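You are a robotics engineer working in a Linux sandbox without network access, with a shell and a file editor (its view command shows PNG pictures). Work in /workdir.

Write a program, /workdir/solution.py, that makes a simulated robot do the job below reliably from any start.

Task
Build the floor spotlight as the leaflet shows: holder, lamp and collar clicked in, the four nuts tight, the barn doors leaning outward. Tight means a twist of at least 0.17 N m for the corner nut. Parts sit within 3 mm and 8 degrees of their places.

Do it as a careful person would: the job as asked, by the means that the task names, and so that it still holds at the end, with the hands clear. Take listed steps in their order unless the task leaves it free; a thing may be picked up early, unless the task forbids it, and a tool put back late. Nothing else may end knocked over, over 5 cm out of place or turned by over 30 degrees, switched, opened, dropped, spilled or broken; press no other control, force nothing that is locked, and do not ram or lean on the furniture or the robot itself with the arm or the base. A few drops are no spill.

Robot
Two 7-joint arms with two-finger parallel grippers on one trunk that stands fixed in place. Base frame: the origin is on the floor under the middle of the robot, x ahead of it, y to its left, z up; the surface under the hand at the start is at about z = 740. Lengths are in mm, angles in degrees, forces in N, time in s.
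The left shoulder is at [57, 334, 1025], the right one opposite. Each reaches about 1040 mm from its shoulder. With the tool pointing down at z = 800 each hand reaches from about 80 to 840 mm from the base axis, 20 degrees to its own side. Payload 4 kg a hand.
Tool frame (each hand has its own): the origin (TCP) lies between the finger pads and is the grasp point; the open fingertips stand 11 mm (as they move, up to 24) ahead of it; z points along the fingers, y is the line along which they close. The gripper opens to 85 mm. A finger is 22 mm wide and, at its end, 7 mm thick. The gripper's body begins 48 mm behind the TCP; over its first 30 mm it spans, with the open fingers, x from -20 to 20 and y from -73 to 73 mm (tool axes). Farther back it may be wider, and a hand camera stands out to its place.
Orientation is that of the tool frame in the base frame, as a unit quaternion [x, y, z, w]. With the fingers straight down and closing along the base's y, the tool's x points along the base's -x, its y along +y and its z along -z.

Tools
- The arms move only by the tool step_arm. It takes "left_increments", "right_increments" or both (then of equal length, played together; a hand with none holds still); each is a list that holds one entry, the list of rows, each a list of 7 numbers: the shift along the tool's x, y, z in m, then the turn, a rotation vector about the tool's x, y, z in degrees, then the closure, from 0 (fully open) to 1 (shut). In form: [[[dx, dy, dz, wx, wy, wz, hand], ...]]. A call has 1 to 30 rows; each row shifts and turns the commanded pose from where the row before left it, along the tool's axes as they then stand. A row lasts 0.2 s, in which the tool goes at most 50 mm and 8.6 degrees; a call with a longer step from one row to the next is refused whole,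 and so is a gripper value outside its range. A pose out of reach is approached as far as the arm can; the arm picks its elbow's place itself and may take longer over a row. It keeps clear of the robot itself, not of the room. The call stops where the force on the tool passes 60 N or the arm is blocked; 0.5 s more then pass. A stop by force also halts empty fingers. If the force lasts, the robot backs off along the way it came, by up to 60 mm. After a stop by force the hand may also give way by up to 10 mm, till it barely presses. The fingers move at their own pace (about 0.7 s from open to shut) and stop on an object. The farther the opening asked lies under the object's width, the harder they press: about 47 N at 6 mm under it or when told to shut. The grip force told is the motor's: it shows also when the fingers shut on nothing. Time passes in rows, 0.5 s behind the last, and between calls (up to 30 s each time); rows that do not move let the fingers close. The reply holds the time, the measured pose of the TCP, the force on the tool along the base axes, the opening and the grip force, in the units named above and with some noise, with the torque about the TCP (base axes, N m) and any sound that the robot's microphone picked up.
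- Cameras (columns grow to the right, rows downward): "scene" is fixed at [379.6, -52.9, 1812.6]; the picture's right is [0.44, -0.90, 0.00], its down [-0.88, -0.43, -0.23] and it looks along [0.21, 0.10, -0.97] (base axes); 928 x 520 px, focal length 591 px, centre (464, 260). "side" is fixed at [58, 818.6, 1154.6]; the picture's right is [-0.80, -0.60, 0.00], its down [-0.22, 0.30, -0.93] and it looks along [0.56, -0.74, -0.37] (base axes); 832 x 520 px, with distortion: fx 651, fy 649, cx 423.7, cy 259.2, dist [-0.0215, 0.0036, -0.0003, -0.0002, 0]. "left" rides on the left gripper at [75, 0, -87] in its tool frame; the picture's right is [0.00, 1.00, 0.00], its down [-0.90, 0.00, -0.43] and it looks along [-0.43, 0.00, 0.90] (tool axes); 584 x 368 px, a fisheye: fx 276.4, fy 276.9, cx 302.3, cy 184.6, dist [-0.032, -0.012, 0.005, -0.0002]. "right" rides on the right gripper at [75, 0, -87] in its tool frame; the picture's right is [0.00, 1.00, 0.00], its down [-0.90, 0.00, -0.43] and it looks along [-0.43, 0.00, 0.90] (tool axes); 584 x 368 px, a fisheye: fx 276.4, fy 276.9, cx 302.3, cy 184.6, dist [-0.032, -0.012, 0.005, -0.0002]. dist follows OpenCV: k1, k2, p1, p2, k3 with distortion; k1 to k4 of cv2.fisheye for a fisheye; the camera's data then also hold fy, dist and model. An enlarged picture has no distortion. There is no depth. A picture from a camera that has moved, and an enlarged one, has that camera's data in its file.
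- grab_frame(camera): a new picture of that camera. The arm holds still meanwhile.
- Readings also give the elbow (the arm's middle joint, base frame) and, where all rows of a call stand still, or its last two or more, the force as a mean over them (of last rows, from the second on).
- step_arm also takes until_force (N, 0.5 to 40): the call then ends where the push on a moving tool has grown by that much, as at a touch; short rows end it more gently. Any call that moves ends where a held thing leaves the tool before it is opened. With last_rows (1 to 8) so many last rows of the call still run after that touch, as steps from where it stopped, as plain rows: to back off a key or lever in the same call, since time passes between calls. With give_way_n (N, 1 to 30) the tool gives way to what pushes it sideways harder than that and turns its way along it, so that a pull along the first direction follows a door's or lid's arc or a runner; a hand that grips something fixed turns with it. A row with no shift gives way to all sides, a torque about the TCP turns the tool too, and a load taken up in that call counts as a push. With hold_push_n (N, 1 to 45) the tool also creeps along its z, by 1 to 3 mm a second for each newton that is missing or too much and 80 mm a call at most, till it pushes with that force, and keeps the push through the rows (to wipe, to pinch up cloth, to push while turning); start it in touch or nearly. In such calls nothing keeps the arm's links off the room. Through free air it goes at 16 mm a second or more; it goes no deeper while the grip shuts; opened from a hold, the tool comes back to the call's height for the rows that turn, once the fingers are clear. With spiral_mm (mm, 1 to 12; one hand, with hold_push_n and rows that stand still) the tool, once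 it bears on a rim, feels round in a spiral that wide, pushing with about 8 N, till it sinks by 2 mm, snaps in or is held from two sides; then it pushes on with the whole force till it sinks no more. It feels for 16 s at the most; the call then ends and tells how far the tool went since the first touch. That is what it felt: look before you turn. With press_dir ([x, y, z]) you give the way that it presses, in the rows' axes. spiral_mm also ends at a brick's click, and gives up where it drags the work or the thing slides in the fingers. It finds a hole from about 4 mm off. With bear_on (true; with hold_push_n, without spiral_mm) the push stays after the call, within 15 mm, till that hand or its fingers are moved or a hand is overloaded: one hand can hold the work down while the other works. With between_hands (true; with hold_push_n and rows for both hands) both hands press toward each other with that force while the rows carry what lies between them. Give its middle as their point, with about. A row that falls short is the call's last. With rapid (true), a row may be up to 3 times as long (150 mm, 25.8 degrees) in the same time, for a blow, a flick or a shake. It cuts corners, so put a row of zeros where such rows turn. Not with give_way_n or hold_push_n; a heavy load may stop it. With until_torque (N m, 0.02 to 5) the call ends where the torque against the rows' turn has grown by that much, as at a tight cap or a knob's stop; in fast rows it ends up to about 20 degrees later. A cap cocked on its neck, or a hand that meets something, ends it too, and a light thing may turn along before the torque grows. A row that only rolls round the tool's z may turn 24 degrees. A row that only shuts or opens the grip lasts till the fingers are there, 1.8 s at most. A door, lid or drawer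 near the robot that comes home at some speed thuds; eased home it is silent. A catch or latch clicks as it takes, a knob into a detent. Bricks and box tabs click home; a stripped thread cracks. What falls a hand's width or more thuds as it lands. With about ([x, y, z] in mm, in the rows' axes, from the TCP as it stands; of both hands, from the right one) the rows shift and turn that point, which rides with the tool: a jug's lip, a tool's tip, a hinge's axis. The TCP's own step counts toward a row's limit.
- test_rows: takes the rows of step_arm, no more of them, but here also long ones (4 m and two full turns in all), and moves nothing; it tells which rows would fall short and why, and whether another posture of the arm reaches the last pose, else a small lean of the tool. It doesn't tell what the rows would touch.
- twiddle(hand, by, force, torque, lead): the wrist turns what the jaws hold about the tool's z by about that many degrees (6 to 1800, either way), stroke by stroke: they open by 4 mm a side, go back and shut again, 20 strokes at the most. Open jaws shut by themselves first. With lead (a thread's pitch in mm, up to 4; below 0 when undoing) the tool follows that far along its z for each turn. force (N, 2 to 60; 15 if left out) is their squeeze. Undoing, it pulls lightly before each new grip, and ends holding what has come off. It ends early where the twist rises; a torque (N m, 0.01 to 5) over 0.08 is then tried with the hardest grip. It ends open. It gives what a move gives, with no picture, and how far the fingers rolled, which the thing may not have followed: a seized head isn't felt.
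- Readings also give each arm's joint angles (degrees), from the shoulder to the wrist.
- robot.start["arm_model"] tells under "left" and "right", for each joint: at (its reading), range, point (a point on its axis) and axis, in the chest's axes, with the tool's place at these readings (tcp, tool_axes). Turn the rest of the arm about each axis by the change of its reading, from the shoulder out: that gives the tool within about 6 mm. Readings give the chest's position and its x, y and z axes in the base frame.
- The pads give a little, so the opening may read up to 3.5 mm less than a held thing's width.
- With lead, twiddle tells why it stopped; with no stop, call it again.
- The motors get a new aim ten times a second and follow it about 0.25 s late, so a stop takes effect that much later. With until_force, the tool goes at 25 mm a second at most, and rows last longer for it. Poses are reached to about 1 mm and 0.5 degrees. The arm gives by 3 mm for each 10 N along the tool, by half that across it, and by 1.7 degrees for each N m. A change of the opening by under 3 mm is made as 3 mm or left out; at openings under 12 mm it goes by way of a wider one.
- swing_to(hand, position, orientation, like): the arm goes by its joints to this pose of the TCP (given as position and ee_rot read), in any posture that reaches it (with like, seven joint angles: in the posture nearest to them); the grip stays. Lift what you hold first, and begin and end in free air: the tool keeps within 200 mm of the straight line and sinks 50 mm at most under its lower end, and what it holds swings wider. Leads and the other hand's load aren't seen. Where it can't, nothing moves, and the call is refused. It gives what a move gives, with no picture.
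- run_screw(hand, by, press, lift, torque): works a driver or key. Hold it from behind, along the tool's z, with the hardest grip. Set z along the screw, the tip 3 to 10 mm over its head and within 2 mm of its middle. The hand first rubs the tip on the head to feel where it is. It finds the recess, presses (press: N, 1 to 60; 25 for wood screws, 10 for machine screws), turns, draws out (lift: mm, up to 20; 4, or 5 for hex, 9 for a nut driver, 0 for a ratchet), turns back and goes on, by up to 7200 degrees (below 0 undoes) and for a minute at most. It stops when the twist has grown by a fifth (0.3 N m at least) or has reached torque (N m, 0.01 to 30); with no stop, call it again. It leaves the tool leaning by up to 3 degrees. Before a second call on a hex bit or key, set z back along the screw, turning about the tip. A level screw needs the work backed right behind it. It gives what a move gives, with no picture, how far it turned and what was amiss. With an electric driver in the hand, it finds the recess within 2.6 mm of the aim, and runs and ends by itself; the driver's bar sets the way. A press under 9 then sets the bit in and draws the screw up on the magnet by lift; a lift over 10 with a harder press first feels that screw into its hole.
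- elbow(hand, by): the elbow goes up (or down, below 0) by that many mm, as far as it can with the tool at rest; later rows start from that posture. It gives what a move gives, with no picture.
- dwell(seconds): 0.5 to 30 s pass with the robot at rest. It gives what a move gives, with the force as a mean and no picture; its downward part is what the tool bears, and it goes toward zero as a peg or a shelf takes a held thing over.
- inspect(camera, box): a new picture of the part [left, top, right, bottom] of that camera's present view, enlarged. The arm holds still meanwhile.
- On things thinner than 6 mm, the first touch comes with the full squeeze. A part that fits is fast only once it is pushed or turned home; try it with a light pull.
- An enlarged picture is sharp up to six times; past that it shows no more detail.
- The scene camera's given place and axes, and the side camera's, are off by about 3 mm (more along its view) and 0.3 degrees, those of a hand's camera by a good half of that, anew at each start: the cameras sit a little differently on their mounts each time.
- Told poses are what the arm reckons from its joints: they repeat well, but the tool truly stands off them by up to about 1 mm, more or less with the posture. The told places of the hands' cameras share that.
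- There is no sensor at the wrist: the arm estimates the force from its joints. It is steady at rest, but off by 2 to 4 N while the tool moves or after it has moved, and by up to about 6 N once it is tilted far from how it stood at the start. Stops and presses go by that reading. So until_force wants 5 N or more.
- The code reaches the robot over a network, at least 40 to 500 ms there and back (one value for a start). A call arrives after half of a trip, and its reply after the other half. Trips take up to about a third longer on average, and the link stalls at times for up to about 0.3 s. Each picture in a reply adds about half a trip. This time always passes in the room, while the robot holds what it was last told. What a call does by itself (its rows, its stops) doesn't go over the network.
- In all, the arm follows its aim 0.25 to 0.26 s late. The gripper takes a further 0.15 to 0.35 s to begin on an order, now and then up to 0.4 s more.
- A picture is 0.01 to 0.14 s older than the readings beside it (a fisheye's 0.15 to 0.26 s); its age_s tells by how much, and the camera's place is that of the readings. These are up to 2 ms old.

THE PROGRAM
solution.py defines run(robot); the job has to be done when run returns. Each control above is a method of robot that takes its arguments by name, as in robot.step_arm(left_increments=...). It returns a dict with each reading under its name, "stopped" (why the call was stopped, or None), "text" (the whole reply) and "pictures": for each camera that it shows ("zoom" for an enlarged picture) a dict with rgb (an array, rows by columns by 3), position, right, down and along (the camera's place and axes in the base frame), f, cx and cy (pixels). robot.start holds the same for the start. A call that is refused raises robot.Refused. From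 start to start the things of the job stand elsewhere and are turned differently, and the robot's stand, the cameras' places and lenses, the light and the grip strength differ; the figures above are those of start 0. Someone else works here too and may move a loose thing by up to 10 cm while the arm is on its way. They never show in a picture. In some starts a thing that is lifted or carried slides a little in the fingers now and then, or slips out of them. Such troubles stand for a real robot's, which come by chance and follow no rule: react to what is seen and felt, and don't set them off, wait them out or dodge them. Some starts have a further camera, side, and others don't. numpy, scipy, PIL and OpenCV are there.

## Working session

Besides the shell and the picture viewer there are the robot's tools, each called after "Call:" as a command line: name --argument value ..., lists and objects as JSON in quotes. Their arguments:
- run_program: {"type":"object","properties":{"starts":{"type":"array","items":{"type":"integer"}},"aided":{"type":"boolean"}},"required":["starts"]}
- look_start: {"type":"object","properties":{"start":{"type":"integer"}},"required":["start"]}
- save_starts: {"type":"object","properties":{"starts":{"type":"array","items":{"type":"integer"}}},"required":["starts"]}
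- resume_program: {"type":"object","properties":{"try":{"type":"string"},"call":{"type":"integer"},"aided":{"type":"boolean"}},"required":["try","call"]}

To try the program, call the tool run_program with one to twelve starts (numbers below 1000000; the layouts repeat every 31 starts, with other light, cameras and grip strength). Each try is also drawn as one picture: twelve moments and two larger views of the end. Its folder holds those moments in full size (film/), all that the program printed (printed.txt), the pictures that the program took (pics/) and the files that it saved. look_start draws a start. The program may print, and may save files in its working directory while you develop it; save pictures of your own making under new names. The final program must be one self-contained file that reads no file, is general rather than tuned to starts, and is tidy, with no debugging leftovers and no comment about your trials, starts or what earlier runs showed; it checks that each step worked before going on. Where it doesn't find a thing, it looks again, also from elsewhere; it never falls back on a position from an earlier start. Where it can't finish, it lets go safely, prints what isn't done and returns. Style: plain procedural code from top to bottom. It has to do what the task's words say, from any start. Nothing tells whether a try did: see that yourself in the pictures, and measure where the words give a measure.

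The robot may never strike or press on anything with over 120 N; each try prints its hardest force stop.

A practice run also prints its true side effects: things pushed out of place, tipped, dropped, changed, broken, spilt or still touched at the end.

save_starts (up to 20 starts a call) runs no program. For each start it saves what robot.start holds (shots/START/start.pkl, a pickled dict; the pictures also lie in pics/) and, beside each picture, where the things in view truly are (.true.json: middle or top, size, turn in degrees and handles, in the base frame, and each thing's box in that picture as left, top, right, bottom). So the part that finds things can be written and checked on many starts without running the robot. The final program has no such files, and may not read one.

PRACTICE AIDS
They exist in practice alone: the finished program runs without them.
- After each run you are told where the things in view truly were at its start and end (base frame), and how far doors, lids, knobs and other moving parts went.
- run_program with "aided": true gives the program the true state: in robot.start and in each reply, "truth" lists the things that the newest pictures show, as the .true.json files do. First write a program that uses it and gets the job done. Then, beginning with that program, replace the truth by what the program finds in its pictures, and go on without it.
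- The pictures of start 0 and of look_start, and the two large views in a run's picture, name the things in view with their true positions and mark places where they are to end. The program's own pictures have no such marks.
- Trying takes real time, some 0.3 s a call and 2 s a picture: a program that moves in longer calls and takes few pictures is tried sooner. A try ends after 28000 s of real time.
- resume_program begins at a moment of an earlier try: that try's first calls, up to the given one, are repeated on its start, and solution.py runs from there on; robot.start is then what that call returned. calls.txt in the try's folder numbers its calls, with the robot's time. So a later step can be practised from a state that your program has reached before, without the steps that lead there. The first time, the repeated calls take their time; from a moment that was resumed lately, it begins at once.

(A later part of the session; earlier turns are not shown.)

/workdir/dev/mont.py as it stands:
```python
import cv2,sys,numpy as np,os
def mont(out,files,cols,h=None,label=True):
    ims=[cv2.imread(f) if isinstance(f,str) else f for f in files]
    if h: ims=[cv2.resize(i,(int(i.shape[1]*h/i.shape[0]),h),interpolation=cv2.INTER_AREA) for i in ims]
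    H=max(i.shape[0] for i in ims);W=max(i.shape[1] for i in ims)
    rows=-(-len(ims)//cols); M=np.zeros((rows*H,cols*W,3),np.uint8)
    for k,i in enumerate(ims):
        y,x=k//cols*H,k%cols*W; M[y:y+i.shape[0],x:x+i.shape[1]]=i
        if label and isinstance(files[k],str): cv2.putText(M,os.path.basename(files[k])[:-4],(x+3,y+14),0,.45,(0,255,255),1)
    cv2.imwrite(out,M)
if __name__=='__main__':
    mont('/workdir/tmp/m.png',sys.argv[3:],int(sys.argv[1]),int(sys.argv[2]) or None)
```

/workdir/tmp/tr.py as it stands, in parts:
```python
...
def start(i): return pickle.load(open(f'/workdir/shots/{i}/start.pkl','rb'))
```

```bash
cd /workdir; grep -E "skip|swing|refused|park" runs/006_start0/printed.txt | tr '\n' ';' | cut -c1-1500; python3 - <<'EOF'
import pickle,sys,cv2
sys.path.insert(0,'dev')
from mont import mont
o=pickle.load(open('tmp/geo0.pkl','rb'))
print([(i,x['name'],x['yaw'],x['off']) for i,x in enumerate(o)])
mont('tmp/m.png',[x['pic']['rgb'][...,::-1] for x in o if x['name']=='leaf'][:6],3)
EOF
ls runs/006_start0/pics | tail -32 | grep png | tr '\n' ' '
```

```text
refused it found no way there; nothing moved;park None;leaf 0 55 skip;leaf 60 55 skip;leaf -60 55 skip;leaf 135 45 skip;reflector 0 55 skip;reflector 60 55 skip;holder 0 50 skip;lamp 0 20 skip;lamp 60 25 skip;lamp -90 25 skip;lamp 20 40 skip;ring 30 55 skip;ring -30 55 skip;park [94.7, 17.8, 158.8, 113.1, -6.1, 83.7, 110.8];mount 13 22 skip;mount 103 25 skip;mount -77 25 skip;mount -20 55 skip;filter 0 55 skip;filter 60 55 skip;filter -60 55 skip;collar 0 25 skip;collar 90 30 skip;collar -90 25 skip;collar 0 55 skip;collar 50 55 skip;collar -50 55 skip;lens 60 35 skip;lens 30 45 skip;lens 90 50 skip;nuts 0 55 skip;nuts 60 55 skip;refused it found no way there; nothing moved;park None;
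[(0, 'leaf', 180, 10), (1, 'leaf', 90, 25), (2, 'leaf', -90, 25), (3, 'leaf', 0, 25), (4, 'reflector', 180, 10), (5, 'reflector', 90, 25), (6, 'reflector', -90, 25), (7, 'reflector', 0, 25), (8, 'holder', 180, 8), (9, 'holder', 90, 15), (10, 'holder', -90, 25), (11, 'holder', -60, 45), (12, 'ring', 0, 45), (13, 'panels', 13, 20), (14, 'panels', 103, 10), (15, 'panels', -77, 10), (16, 'panels', 13, 55), (17, 'panels', -77, 50), (18, 'panels', 170, 40), (19, 'rack', 13, 20), (20, 'rack', 103, 15), (21, 'rack', -77, 15), (22, 'rack', -77, 55), (23, 'chassis', 18, 20), (24, 'chassis', 108, 20), (25, 'chassis', -72, 20), (26, 'chassis', -27, 45), (27, 'chassis', 18, 55), (28, 'chassis', -72, 55), (29, 'post', 18, 20), (30, 'post', 108, 20), (31, 'post', -72, 20), (32, 'post', -27, 45), (33, 'post', 18, 55), (34, 'mount', 58, 50), (35, 'filter', 180, 10), (36, 'filter', 90, 25), (37, 'filter', -90, 25), (38, 'filter', 0, 25), (39, 'nuts', 180, 10), (40, 'nuts', 90, 25), (41, 'nuts', -90, 25), (42, 'nuts', 0, 25)]
283_zoom.png 289_zoom.png 292_scene.png 293_zoom.png 294_zoom.png 295_zoom.png 296_zoom.png 297_zoom.png 298_zoom.png 299_zoom.png 300_zoom.png 301_zoom.png 302_zoom.png 303_zoom.png 304_zoom.png 305_zoom.png 
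```

View /workdir/tmp/m.png

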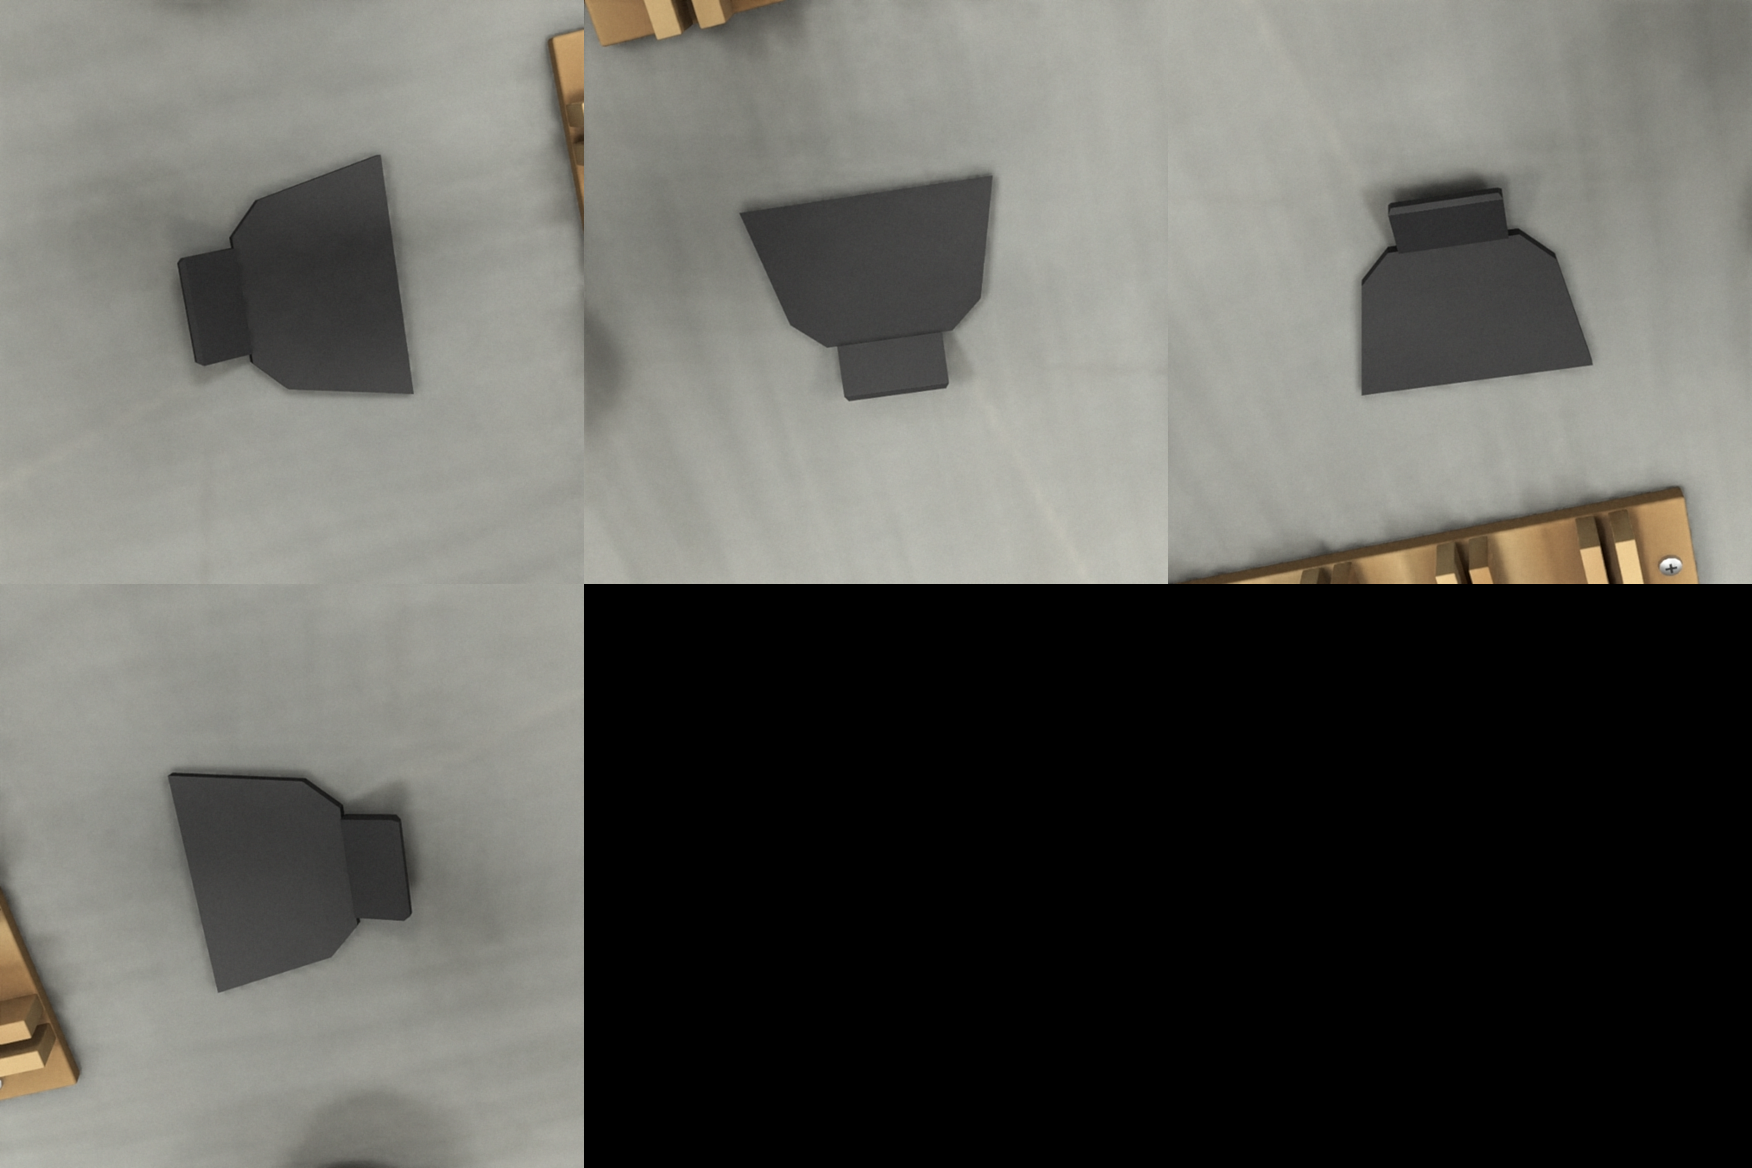

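```bash
cd /workdir/runs/006_start0/pics; python3 /workdir/dev/mont.py 2 0 298_zoom.png 299_zoom.png 300_zoom.png 301_zoom.png 302_zoom.png 304_zoom.png
```

```text
(no output)
```

View /workdir/tmp/m.png

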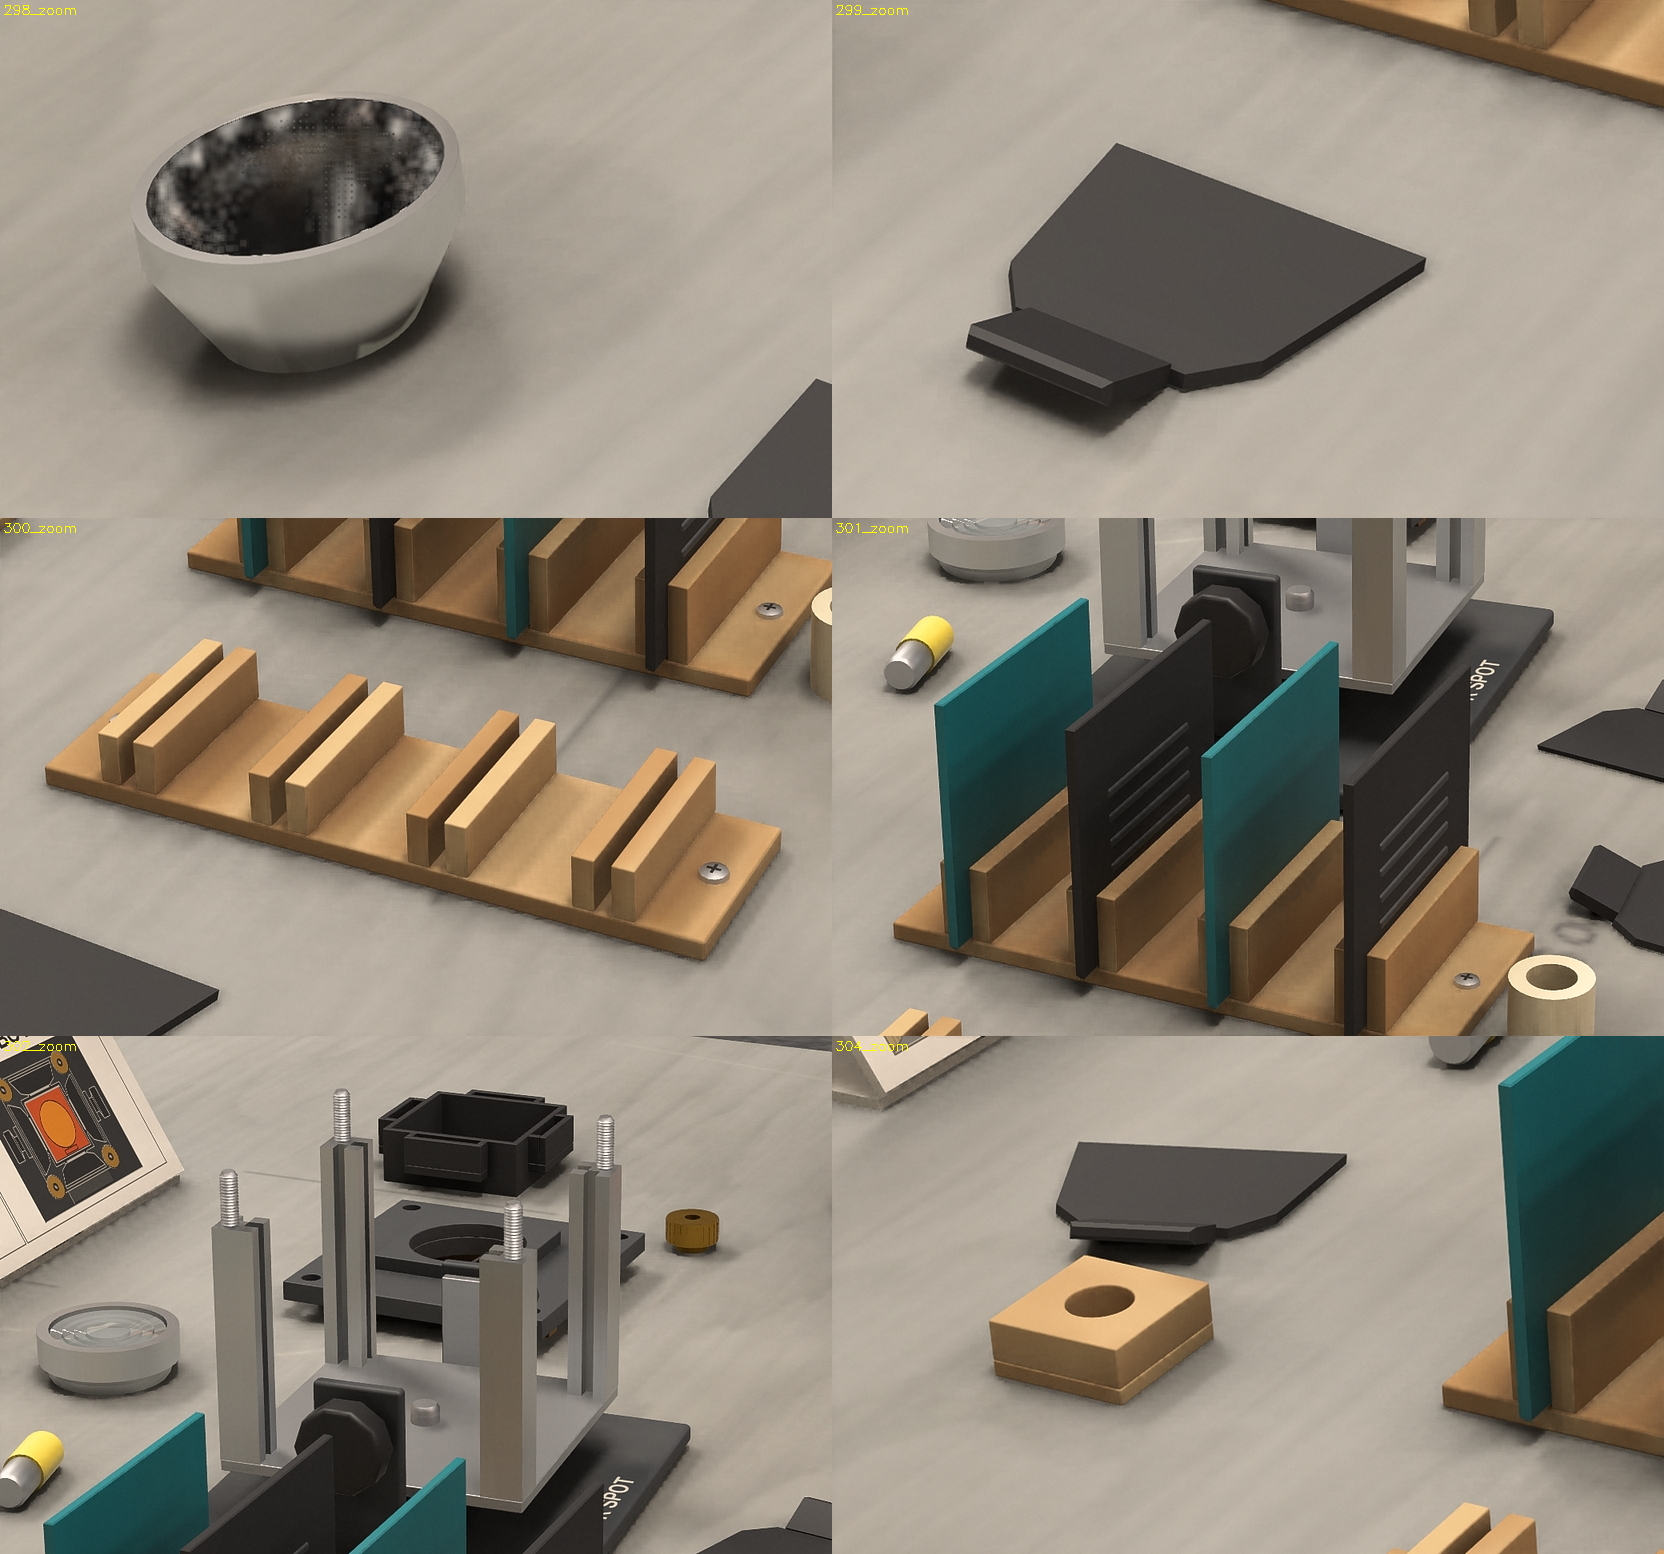

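```bash
cd /workdir; python3 - <<'EOF'
import pickle,sys,cv2
sys.path.insert(0,'dev')
from mont import mont
o=pickle.load(open('tmp/geo0.pkl','rb'))
mont('tmp/m.png',[o[i]['pic']['rgb'][...,::-1] for i in (29,32,18,4,8,39)],3)
EOF
```

```text
(no output)
```

View /workdir/tmp/m.png

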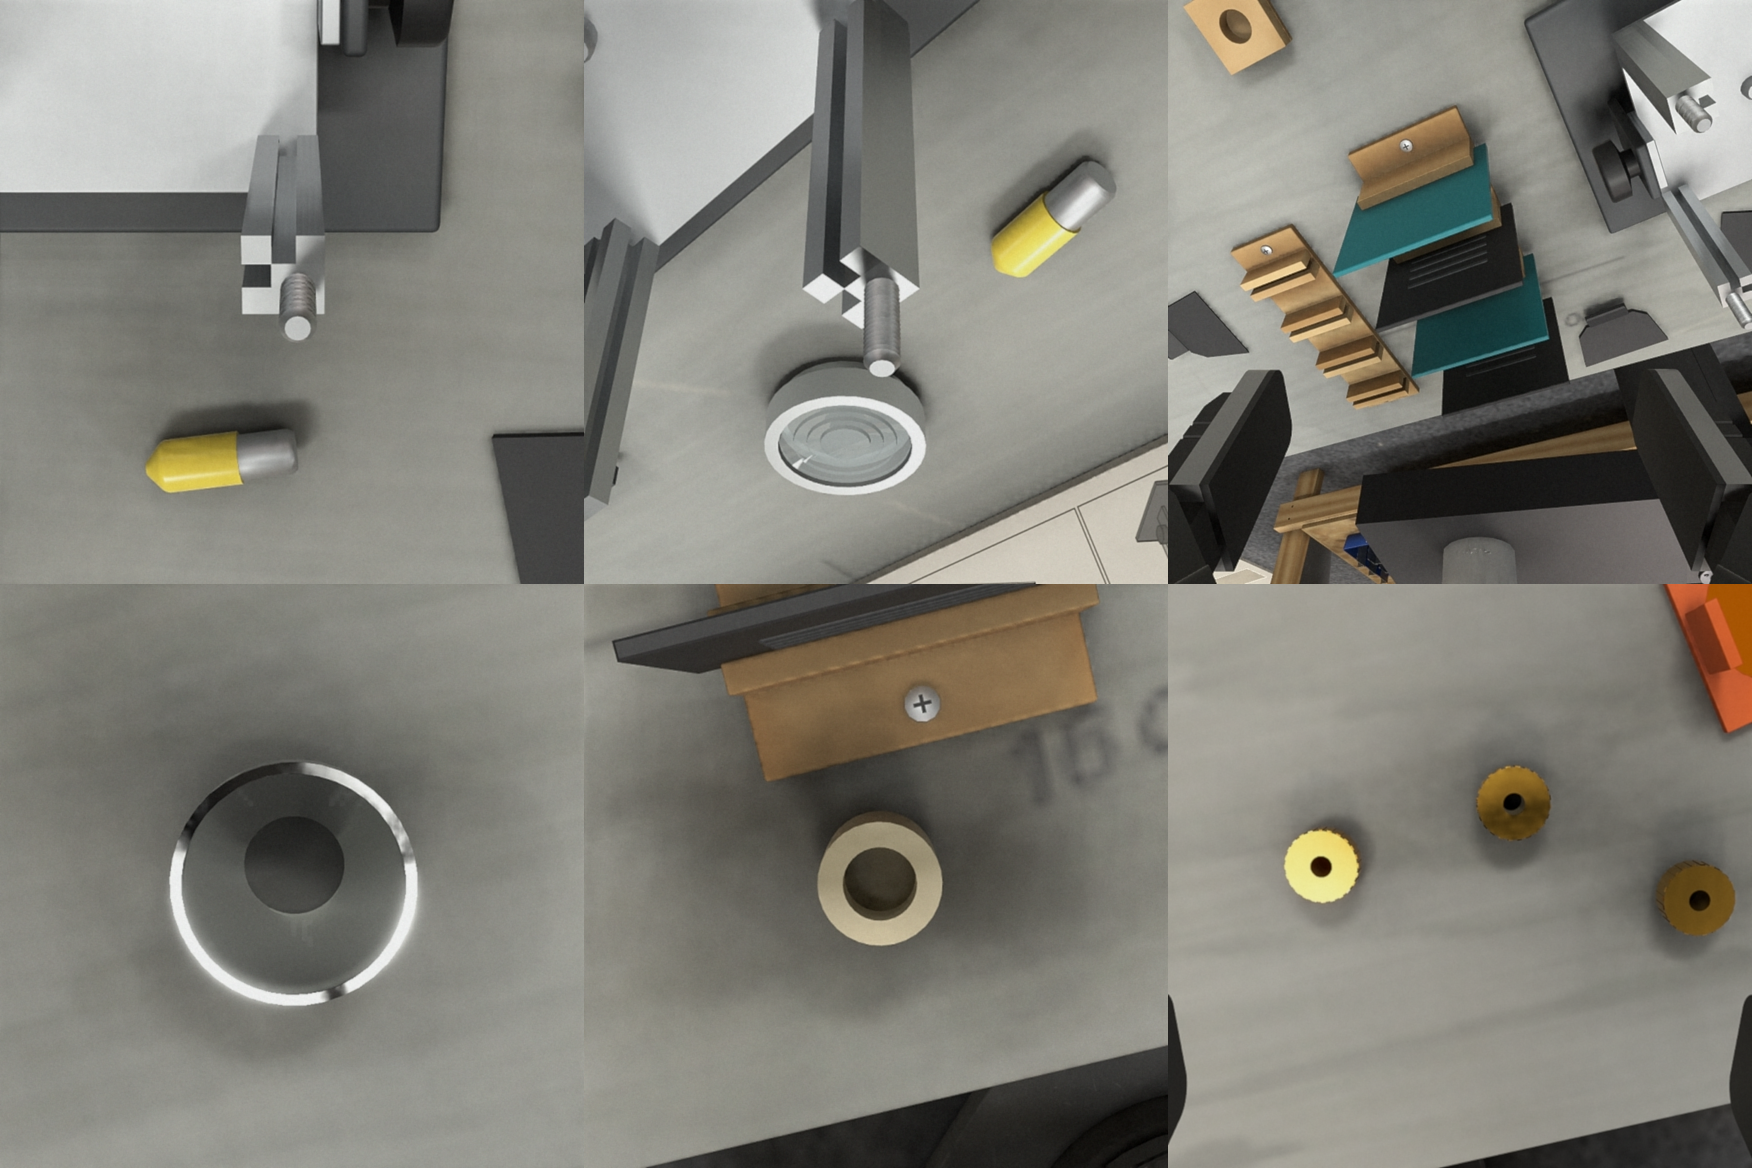

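```bash
cd /workdir
cat > dev/p1_arm.py <<'EOF'
import cv2
import numpy as np
from scipy.spatial.transform import Rotation

TABLE = 740.0
HANDS = ("left", "right")
SIDE = {"left": 1, "right": -1}
SHOULDER = {hand: np.array([60.0, 330.0 * SIDE[hand], 1024.8]) for hand in HANDS}
UPPER_ARM, FOREARM, WRIST_TO_TCP = 420.8, 314.4, 309.5
JOINT_LIMITS = np.array([170, 122, 170, 143, 170, 114, 168])
X, Y, Z = np.eye(3)

state = {}


# ---------------------------------------------------------------- frames (4 x 4, mm and degrees)

def shift(x=0.0, y=0.0, z=0.0):
    frame = np.eye(4)
    frame[:3, 3] = x, y, z
    return frame


def turn(vector):
    frame = np.eye(4)
    frame[:3, :3] = cv2.Rodrigues(np.radians(np.asarray(vector, float)))[0]
    return frame


def turn_x(angle):
    return turn(X * angle)


def turn_y(angle):
    return turn(Y * angle)


def turn_z(angle):
    return turn(Z * angle)


def inv(frame):
    return np.linalg.inv(frame)


def carry(frame, points):
    return np.asarray(points, float) @ frame[:3, :3].T + frame[:3, 3]


def norm(vector):
    return np.linalg.norm(vector, axis=-1)


def unit(vector):
    return vector / np.maximum(norm(vector), 1e-9)[..., None]


def turn_vector(frame):
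    return Rotation.from_matrix(frame[:3, :3]).as_rotvec(degrees=True)


def angle_between(a, b):
    return float(np.degrees(np.arctan2(norm(np.cross(a, b)), np.dot(a, b))))


def turn_onto(a, b):
    """The shortest turn that takes direction a to direction b."""
    return turn(unit(np.cross(a, b)) * angle_between(a, b))


def placed(frame, position):
    frame = frame.copy()
    frame[:3, 3] = position
    return frame


def heading(vector):
    return float(np.degrees(np.arctan2(vector[1], vector[0])))


def wrap(angle):
    return (angle + 180) % 360 - 180


DOWN = turn_y(180)


# ---------------------------------------------------------------- the arms

def call(control, **arguments):
    reply = getattr(state["robot"], control)(**arguments)
    state["readings"].update(reply)
    return reply


def reading(hand, name):
    return np.array(state["readings"][hand + "_" + name], float)


def tool(hand):
    frame = shift(*reading(hand, "position"))
    frame[:3, :3] = Rotation.from_quat(reading(hand, "ee_rot")).as_matrix()
    return frame


def joints_for(hand, pose, swivel=0.0):
    """Joint angles with the elbow up, or None where the wrist is out of reach."""
    wrist = pose[:3, 3] - WRIST_TO_TCP * pose[:3, 2] - SHOULDER[hand]
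    length = norm(wrist)
    if not 260 < length < UPPER_ARM + FOREARM - 5:
        return None
    along = wrist / length
    up = turn(along * swivel)[:3, :3] @ unit(Z - along[2] * along)
    foot = (UPPER_ARM ** 2 - FOREARM ** 2 + length ** 2) / (2 * length)
    elbow = foot * along + np.sqrt(UPPER_ARM ** 2 - foot ** 2) * up
    angles, link = [], np.eye(4)
    for direction in (elbow, wrist - elbow, pose[:3, 2]):
        local = link[:3, :3].T @ direction
        angles += [heading(local), angle_between(local, Z)]
        link = link @ turn_z(angles[-2]) @ turn_y(angles[-1])
    angles.append(heading(-link[:3, :3].T @ pose[:3, 0]))
    side = SIDE[hand]
    return np.array(angles) * [-side, 1, side, 1, side, 1, side]


def posture(hand, pose):
    """Joint angles within the limits for this pose, or None."""
    for swivel in (0, 12, -12):
        angles = joints_for(hand, pose, swivel)
        if angles is None or (np.abs(angles) < JOINT_LIMITS).all():
            return angles
    return None


def between(start, end, count):
    """Poses along the straight way from start to end, the start left out."""
    vector = turn_vector(inv(start) @ end)
    return [placed(start @ turn(vector * part), start[:3, 3] * (1 - part) + end[:3, 3] * part)
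            for part in np.arange(1, count + 1) / count]


def straight(start, end, stride=48.0, twist=8.3):
    count = max(norm(end[:3, 3] - start[:3, 3]) / stride, norm(turn_vector(inv(start) @ end)) / twist)
    return between(start, end, max(1, int(np.ceil(count - 1e-6))))


def follow(hand, poses, **options):
    """Plays the poses as rows. Returns the last reply."""
    for first in range(0, len(poses), 30):
        rows = []
        for pose in poses[first:first + 30]:
            step = inv(state["aim"][hand]) @ pose
            rows.append([float(value) for value in (*step[:3, 3] / 1000, *turn_vector(step), state["closure"][hand])])
            state["aim"][hand] = pose
        reply = call("step_arm", **{hand + "_increments": [rows]}, **options)
        miss = inv(state["aim"][hand]) @ tool(hand)
        if reply["stopped"] or "hold_push_n" in options or norm(miss[:3, 3]) > 15:
            state["aim"][hand] = tool(hand)
            break
    return reply


def line(hand, pose, stride=48.0, **options):
    return follow(hand, straight(state["aim"][hand], pose, stride), **options)


def set_grip(hand, width):
    state["closure"][hand] = float(np.clip(1 - width / 85, 0, 1))
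    follow(hand, [state["aim"][hand]])
    return float(reading(hand, "grip_width"))


def swing(hand, pose):
    reply = call("swing_to", hand=hand, position=pose[:3, 3].tolist(), like=posture(hand, pose).tolist(),
                 orientation=Rotation.from_matrix(pose[:3, :3]).as_quat().tolist())
    state["aim"][hand] = tool(hand) if reply["stopped"] else pose


def way(hand, start, end):
    """Poses from start to end that roll the wrist the way round that its joint allows, or None."""
    lean = turn_onto(start[:3, 2], end[:3, 2])
    roll = turn_vector(inv(lean @ start) @ end)[2]
    first, last = reading(hand, "joint angles")[6], posture(hand, end)[6]
    for roll in sorted((roll, roll - np.copysign(360, roll)), key=lambda value: abs(first + SIDE[hand] * value - last)):
        count = int(max(norm(end[:3, 3] - start[:3, 3]) / 48, norm(turn_vector(lean)) / 6)) + 1
        under_way = np.clip(roll / count, -5.8, 5.8)
        at_rest = roll - under_way * count
        spins = int(np.ceil(abs(at_rest) / 23))
        moves = between(start, placed(lean @ start, end[:3, 3]), count)
        for early in (True, False):
            spin = [turn_z(at_rest * (index + 1) / spins) for index in range(spins)]
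            moved = [pose @ turn_z(under_way * (index + 1) + at_rest * early) for index, pose in enumerate(moves)]
            poses = [start @ part for part in spin] + moved if early else moved + [moved[-1] @ part for part in spin]
            angles = [joints_for(hand, pose) for pose in poses]
            if all(value is not None and value[5] < 116 for value in angles):
                if np.abs(np.diff([first] + [value[6] for value in angles])).max() < 100:
                    return poses
    return None
EOF
cat > dev/dbg.py <<'EOF'
import pickle, time, os
np.set_printoptions(precision=2,suppress=True,linewidth=220)
def boot(robot):
    state.update(robot=robot, readings=dict(robot.start))
    state['aim']={h:tool(h) for h in HANDS}
    state['closure']={h:float(np.clip(1-reading(h,'grip_width')/85,0,1)) for h in HANDS}
def err(h,T):
    t=tool(h); return np.r_[t[:3,3]-T[:3,3],turn_vector(t@inv(T))]
EOF
cat > dev/e3.py <<'EOF'
CAM=shift(75,0,-87)@turn_y(-25.47)@turn_z(90)
def zoom(h,P,half):
    c=state['robot'].start['pictures'][h]; d=carry(inv(tool(h)@CAM),P); r=np.hypot(d[0],d[1]); t=np.arctan2(r,d[2]); k=c['dist']
    td=t*(1+k[0]*t**2+k[1]*t**4+k[2]*t**6); u=np.array([c['cx'],c['cy']])+c['f']*td*d[:2]/max(r,1e-9); s=c['f']*half/norm(d)
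    return call('inspect',camera=h,box=[float(u[0]-s),float(u[1]-s),float(u[0]+s),float(u[1]+s)])['pictures']['zoom']
def look_pose(P,dist,yaw,off):
    T=turn_z(yaw)@turn_y(25.47-off)@DOWN
    return placed(T@CAM,np.array(P)-(T@CAM)[:3,2]*dist)@inv(CAM)
def go(h,T):
    t0=time.time();T0=state['readings']['time']
    a=state['aim'][h]; 
    if a[2,3]<960: line(h,placed(a,[a[0,3],a[1,3],960]))
    U=placed(T,[T[0,3],T[1,3],max(T[2,3],960)])
    if posture(h,U) is None: return False
    w=way(h,state['aim'][h],U)
    if w is None: print('swing'); swing(h,U)
    else: r=follow(h,w); print(len(w),r['stopped'],end=' ')
    if U[2,3]>T[2,3]: line(h,T)
    print(err(h,T),(reading(h,'joint angles')-posture(h,T)).round(),round(state['readings']['time']-T0,1),round(time.time()-t0,1))
    return True
def run(robot):
    boot(robot); out=[]; print(time.ctime())
    tr={t['name']:np.array(t['centre']) for t in robot.start['truth']}
    ch=tr['spotlight chassis']
    def safe(T):
        H=carry(T,[[x,y,15] for x in (-12,12) for y in (-55,55)]+[[x,y,-48] for x in (-25,25) for y in (-75,75)]+[[95,y,-80] for y in (-20,20)])
        near=norm(H[:,:2]-ch[:2])<170; pan=norm(H[:,:2]-tr['plain panel'][:2])<190
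        return (H[:,2]>np.where(near,890,np.where(pan,845,800))).all() and H[:,0].max()<840
    def shots(h,name,C,half,n,dist=200):
        C=np.array(C,float); c=[]
        for off in (12,30,45,58):
            for yaw in range(-180,180,20):
                T=look_pose(C,dist,yaw,off)
                if safe(T) and posture(h,T) is not None and posture(h,placed(T,[T[0,3],T[1,3],max(T[2,3],960)])) is not None: c.append((yaw,off,T,(T@CAM)[:3,2]))
        if not c: print(name,'none'); return
        sel=[c[0]]
        while len(sel)<min(n,len(c)): sel.append(max(c,key=lambda a:min(norm(a[3]-b[3]) for b in sel)))
        sel.sort(key=lambda a:posture(h,a[2])[6])
        for yaw,off,T,_ in sel:
            print(name,yaw,off,end=' ')
            go(h,T); out.append(dict(name=name,hand=h,pic=zoom(h,C,half),pose=tool(h),yaw=yaw,off=off))
    park=lambda h: go(h,shift(230,SIDE[h]*480,1080)@turn_z(-SIDE[h]*45)@DOWN)
    if abs(ch[0]-568)<2:
        park('left')
        shots('right','mount',tr['lens mount'],85,4,240)
        shots('right','lens',tr['stepped lens'],40,4)
        shots('right','filter',tr['amber filter'],50,4)
        park('right')
        shots('left','lamp',tr['lamp capsule'],32,4)
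        shots('left','ring',tr['spill ring'],40,3)
        park('left')
    else:
        h='left'; rng=np.random.default_rng(0)
        for k in range(6):
            T=shift(*rng.uniform([400,100,950],[620,400,1000]))@turn_z(rng.uniform(60,300))@DOWN
            go(h,T)
            for j in range(4):
                e=T@inv(tool(h)); a=state['aim'][h]
                line(h,placed(e@a,a[:3,3]+T[:3,3]-tool(h)[:3,3])); print('   corr',err(h,T),err(h,state['aim'][h]))
            for j in range(3):
                d=T[:3,3]-tool(h)[:3,3]
                T=shift(z=-8)@T; line(h,shift(*d)@shift(z=-8)@state['aim'][h],4); print('   down',err(h,T),err(h,state['aim'][h]))
        park('left');park('right')
        for y in (-250,-150): pass
    call('grab_frame',camera='scene')
    pickle.dump(out,open('geo.pkl','wb')); print(time.ctime())
EOF
cat dev/p1_arm.py dev/dbg.py dev/e3.py > solution.py
```

```text
(no output)
```

Call:
run_program --starts '[11,16]' --aided true

```text
start 11: the program ran to its end; ended at 108 s after 64 calls; force stops 0; side effects: none; picture: runs/007_start11/film.png
truly, at the start (base frame, mm): spotlight chassis middle [568.0, -62.0, 806.0], turned 170.0 degrees; reflector middle [634.0, 190.0, 755.0], turned -148.0 degrees; spill ring middle [449.0, 284.0, 750.0], turned 164.0 degrees; louvred panel middle [464.0, 82.0, 786.0], turned -90.0 degrees; plain panel middle [506.0, 82.0, 786.0], turned -90.0 degrees; louvred panel middle [548.0, 82.0, 786.0], turned -90.0 degrees; plain panel middle [590.0, 82.0, 786.0], turned -90.0 degrees; lens mount middle [640.0, -251.0, 754.0], turned 105.0 degrees; stepped lens middle [727.0, -387.0, 749.0], turned -80.0 degrees; amber filter middle [434.0, -300.0, 752.0], turned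 175.0 degrees; barn door leaf middle [397.0, -60.0, 744.0], turned -67.0 degrees; barn door leaf middle [701.0, 389.0, 744.0], turned -99.0 degrees; barn door leaf middle [763.0, 293.0, 744.0], turned -120.0 degrees; barn door leaf middle [627.0, 295.0, 744.0], turned -83.0 degrees; lamp holder middle [450.0, -235.0, 752.0], turned 114.0 degrees; lamp capsule middle [721.0, 59.0, 747.0], turned 172.0 degrees
truly, at the end (base frame, mm): spotlight chassis middle [568.0, -62.0, 806.0], turned 170.0 degrees; reflector middle [634.0, 190.0, 755.0], turned -148.0 degrees; spill ring middle [449.0, 284.0, 750.0], turned 164.0 degrees; louvred panel middle [464.0, 82.0, 786.0], turned -90.0 degrees; plain panel middle [506.0, 82.0, 786.0], turned -90.0 degrees; louvred panel middle [548.0, 82.0, 786.0], turned -90.0 degrees; plain panel middle [590.0, 82.0, 786.0], turned -90.0 degrees; lens mount middle [640.0, -251.0, 754.0], turned 105.0 degrees; stepped lens middle [727.0, -387.0, 749.0], turned -80.0 degrees; amber filter middle [434.0, -300.0, 752.0], turned 175.0 degrees; barn door leaf middle [397.0, -60.0, 744.0], turned -67.0 degrees; barn door leaf middle [701.0, 389.0, 744.0], turned -99.0 degrees; barn door leaf middle [763.0, 293.0, 744.0], turned -120.0 degrees; barn door leaf middle [627.0, 295.0, 744.0], turned -83.0 degrees; lamp holder middle [450.0, -235.0, 752.0], turned 114.0 degrees; lamp capsule middle [721.0, 59.0, 747.0], turned 172.0 degrees
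Sun Jan  3 12:29:18 2027
22 None [-2.   -0.5  -0.3  -0.11  0.04 -0.03] [ -85.  -33. -112.    1.   19.    2.  -32.] 7.0 6.4
mount 40 58 7 None [-0.46  0.71 -0.06  0.02  0.26  0.13] [10.  0. 14.  0. -6.  7.  4.] 3.2 3.4
mount 100 58 7 None [ 0.66  0.69 -0.46 -0.05 -0.06  0.04] [ 1.  0.  2. -0. -2.  1.  1.] 4.6 4.3
mount 140 30 6 None [-0.19  0.16 -0.44 -0.06 -0.    0.23] [ 2. -0.  5.  0. -4.  0.  3.] 4.3 3.8
mount -80 12 8 None [-0.08  0.43 -0.38  0.14  0.07 -0.11] [-24.  13. -60.  -1.  51.   6. -32.] 5.1 4.5
lens 0 58 18 None [-0.01  0.2  -0.56  0.11  0.12  0.03] [ 19.   3.  29.   1. -16.  17.   7.] 8.4 8.5
lens 80 58 9 None [ 0.05  0.29 -0.46 -0.13  0.1   0.14] [  4.   0.  14.   0. -12.   3.   4.] 5.3 4.8
lens -180 12 10 None [-0.01  0.8  -1.05 -0.    0.03 -0.  ] [-11.   2. -22.  -1.  24.   2. -16.] 5.6 5.3
lens -80 58 10 None [-0.25  1.01  0.14 -0.21  0.14  0.09] [-11.   3. -28.  -1.  24.  10.  -9.] 5.6 5.5
filter 60 58 19 None [ 0.1  -0.19 -0.76 -0.07  0.27  0.18] [28.  4. 39.  1. -9. 20. 11.] 9.3 7.0
filter 120 58 7 None [ 0.2   0.71 -0.26 -0.05  0.26 -0.21] [ 12.   1.  20.   1. -12.   6.  11.] 5.3 4.2
filter -180 12 8 None [-0.11 -0.5  -0.35 -0.14  0.14  0.21] [-1.  0. -1. -0.  2.  0. -1.] 6.4 5.8
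filter -40 58 10 None [-0.45 -0.31 -1.06  0.06  0.03  0.19] [-22.   4. -29.  -1.   3.  15.  -4.] 5.9 6.0
18 None [ 0.   -0.5  -0.3   0.3  -0.12  0.03] [ -86.  -32. -112.    1.   18.    1.  -30.] 7.7 5.2
lamp none
ring -60 58 7 None [ 0.1  -0.61  0.04 -0.07  0.01  0.23] [28.  4. 38.  1. -9. 20. 10.] 4.3 3.9
ring -180 12 10 None [-0.21  0.1   0.25  0.07  0.03  0.35] [-4.  0. -5. -0.  7.  1. -7.] 7.2 7.3
ring 40 58 10 None [-0.15 -0.79  0.24  0.06  0.16  0.12] [-39.  15. -56.  -2.   8.  36.  -8.] 5.6 5.2
18 None [-0.9  -0.7   0.2  -0.41 -0.08  0.33] [ -76.  -35. -108.    1.   21.    3.  -37.] 7.2 5.2
Sun Jan  3 12:31:11 2027

start 16: the program ran to its end; ended at 81 s after 55 calls; force stops 0; side effects: none; picture: runs/007_start16/film.png
truly, at the start (base frame, mm): spotlight chassis middle [440.0, 472.0, 806.0], turned -51.0 degrees; reflector middle [210.0, 499.0, 755.0], turned -47.0 degrees; spill ring middle [149.0, 791.0, 750.0], turned -59.0 degrees; louvred panel middle [239.0, 547.0, 786.0], turned -51.0 degrees; plain panel middle [271.0, 574.0, 786.0], turned -51.0 degrees; louvred panel middle [304.0, 600.0, 786.0], turned -51.0 degrees; plain panel middle [337.0, 627.0, 786.0], turned -51.0 degrees; lens mount middle [802.0, 299.0, 747.0], turned 76.0 degrees; stepped lens middle [367.0, 333.0, 749.0], turned -108.0 degrees; amber filter middle [528.0, 350.0, 752.0], turned -54.0 degrees; barn door leaf middle [72.0, 709.0, 744.0], turned 54.0 degrees; barn door leaf middle [296.0, 459.0, 744.0], turned -47.0 degrees; barn door leaf middle [343.0, 901.0, 744.0], turned -103.0 degrees; barn door leaf middle [480.0, 628.0, 744.0], turned -6.0 degrees; lamp holder middle [300.0, 697.0, 752.0], turned -89.0 degrees; lamp capsule middle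 [381.0, 679.0, 747.0], turned 5.0 degrees
truly, at the end (base frame, mm): spotlight chassis middle [440.0, 472.0, 806.0], turned -51.0 degrees; reflector middle [210.0, 499.0, 755.0], turned -47.0 degrees; spill ring middle [149.0, 791.0, 750.0], turned -59.0 degrees; louvred panel middle [239.0, 547.0, 786.0], turned -51.0 degrees; plain panel middle [271.0, 574.0, 786.0], turned -51.0 degrees; louvred panel middle [304.0, 600.0, 786.0], turned -51.0 degrees; plain panel middle [337.0, 627.0, 786.0], turned -51.0 degrees; lens mount middle [802.0, 299.0, 747.0], turned 76.0 degrees; stepped lens middle [367.0, 333.0, 749.0], turned -108.0 degrees; amber filter middle [528.0, 350.0, 752.0], turned -54.0 degrees; barn door leaf middle [72.0, 709.0, 744.0], turned 54.0 degrees; barn door leaf middle [296.0, 459.0, 744.0], turned -47.0 degrees; barn door leaf middle [343.0, 901.0, 744.0], turned -103.0 degrees; barn door leaf middle [480.0, 628.0, 744.0], turned -6.0 degrees; lamp holder middle [300.0, 697.0, 752.0], turned -89.0 degrees; lamp capsule middle [381.0, 679.0, 747.0], turned 5.0 degrees
  0.17 -0.19]
   down [ 0.7  -0.32  0.41 -0.06  0.1   0.01] [ 0.12 -0.73 -0.66  0.14  0.21 -0.19]
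   down [-0.3   0.58  0.11  0.1   0.06  0.01] [-0.18 -0.15 -0.55  0.3   0.17 -0.19]
   down [ 0.4   0.58  0.01 -0.06  0.1   0.01] [ 0.22  0.43 -0.54  0.14  0.21 -0.19]
7 None [-0.53  1.02 -0.78  0.02 -0.16 -0.07] [-18.   6. -41.  -1.  27.   4. -17.] 2.9 2.2
   corr [-0.13 -0.48  0.02  0.02 -0.16 -0.07] [-0.66  0.55 -0.77  0.03 -0.32 -0.13]
   corr [ 0.17 -0.68 -0.08  0.11  0.5  -0.07] [-0.49 -0.13 -0.85  0.14  0.18 -0.2 ]
   corr [-0.33  0.42  0.62 -0.   -0.   -0.07] [-0.82  0.3  -0.23  0.14  0.18 -0.27]
   corr [-0.03  0.32 -0.28  0.09 -0.07 -0.07] [-0.84  0.62 -0.51  0.23  0.11 -0.34]
   down [-0.03 -0.18 -0.08  0.02 -0.16  0.02] [-0.87  0.45 -0.6   0.16  0.02 -0.25]
   down [ 0.07 -0.58 -0.08 -0.   -0.   -0.07] [-0.8  -0.13 -0.68  0.14  0.18 -0.34]
   down [ 0.47  0.92 -0.38 -0.   -0.    0.02] [-0.33  0.79 -1.06  0.14  0.18 -0.25]
6 None [-0.3   1.36 -0.29 -0.11  0.02 -0.09] [-4.  0. -6. -0.  4.  0. -2.] 2.1 2.0
   corr [ 0.5  -1.14 -0.09  0.11 -0.02 -0.09] [ 0.2   0.22 -0.37  0.    0.   -0.17]
   corr [-0.6  -0.64 -0.49  0.11 -0.02 -0.09] [-0.4  -0.42 -0.86  0.11 -0.02 -0.26]
   corr [-0.5   0.46 -0.19  0.11 -0.02 -0.09] [-0.9   0.05 -1.04  0.23 -0.04 -0.35]
   corr [ 0.4  -0.04  0.51  0.13  0.09  0.5 ] [-0.5   0.01 -0.53  0.36  0.06  0.15]
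   down [-0.3   0.06  0.11  0.13  0.09  0.5 ] [-0.8   0.07 -0.41  0.36  0.06  0.15]
   down [ 0.2  -0.04 -0.89  0.13  0.09  0.5 ] [-0.6   0.03 -1.3   0.36  0.06  0.15]
   down [ 0.3  -0.14  0.41  0.13  0.09  0.5 ] [-0.29 -0.11 -0.88  0.36  0.06  0.15]
7 None [-0.43  0.32 -0.73  0.14 -0.07 -0.05] [ 2. -0.  2.  0. -0. -0.  1.] 3.2 3.3
   corr [ 0.57  0.02  0.47  0.11  0.03 -0.16] [ 0.14  0.33 -0.26  0.25 -0.04 -0.21]
   corr [-0.63  0.12 -0.53 -0.43  0.22  0.42] [-0.49  0.45 -0.79 -0.18  0.18  0.21]
   corr [ 0.37 -0.48  0.27  0.18  0.18 -0.16] [-0.12 -0.04 -0.52  0.01  0.36  0.05]
   corr [-0.83 -0.18 -0.13 -0.   -0.36 -0.05] [-0.95 -0.22 -0.66 -0.    0.    0.  ]
   down [ 0.97  0.92 -0.03 -0.   -0.36 -0.05] [ 0.02  0.69 -0.69 -0.    0.    0.  ]
   down [-0.33 -0.58 -0.53 -0.   -0.36 -0.05] [-0.31  0.11 -1.22 -0.    0.    0.  ]
   down [ 0.07  0.52  0.77 -0.   -0.36 -0.05] [-0.24  0.62 -0.45 -0.    0.    0.  ]
12 None [-0.4  -0.4  -0.8  -0.41 -0.08  0.08] [ -63.  -41. -103.    1.   26.    6.  -47.] 3.2 4.7
22 None [-0.7  -0.4  -1.4   0.47  0.07 -0.08] [-22.   5.  -8.   1.  -5.   2.  14.] 6.7 6.0
Sun Jan  3 12:30:41 2027
```

```bash
cd /workdir
python3 - <<'EOF'
import pickle,sys,cv2
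sys.path.insert(0,'dev')
from mont import mont
o=pickle.load(open('runs/007_start11/geo.pkl','rb'))
print([(i,x['name'],x['yaw'],x['off']) for i,x in enumerate(o)])
mont('tmp/m.png',[o[i]['pic']['rgb'][...,::-1] for i in (0,3,4,6,8,12)],3)
EOF
```

```text
[(0, 'mount', 40, 58), (1, 'mount', 100, 58), (2, 'mount', 140, 30), (3, 'mount', -80, 12), (4, 'lens', 0, 58), (5, 'lens', 80, 58), (6, 'lens', -180, 12), (7, 'lens', -80, 58), (8, 'filter', 60, 58), (9, 'filter', 120, 58), (10, 'filter', -180, 12), (11, 'filter', -40, 58), (12, 'ring', -60, 58), (13, 'ring', -180, 12), (14, 'ring', 40, 58)]
```

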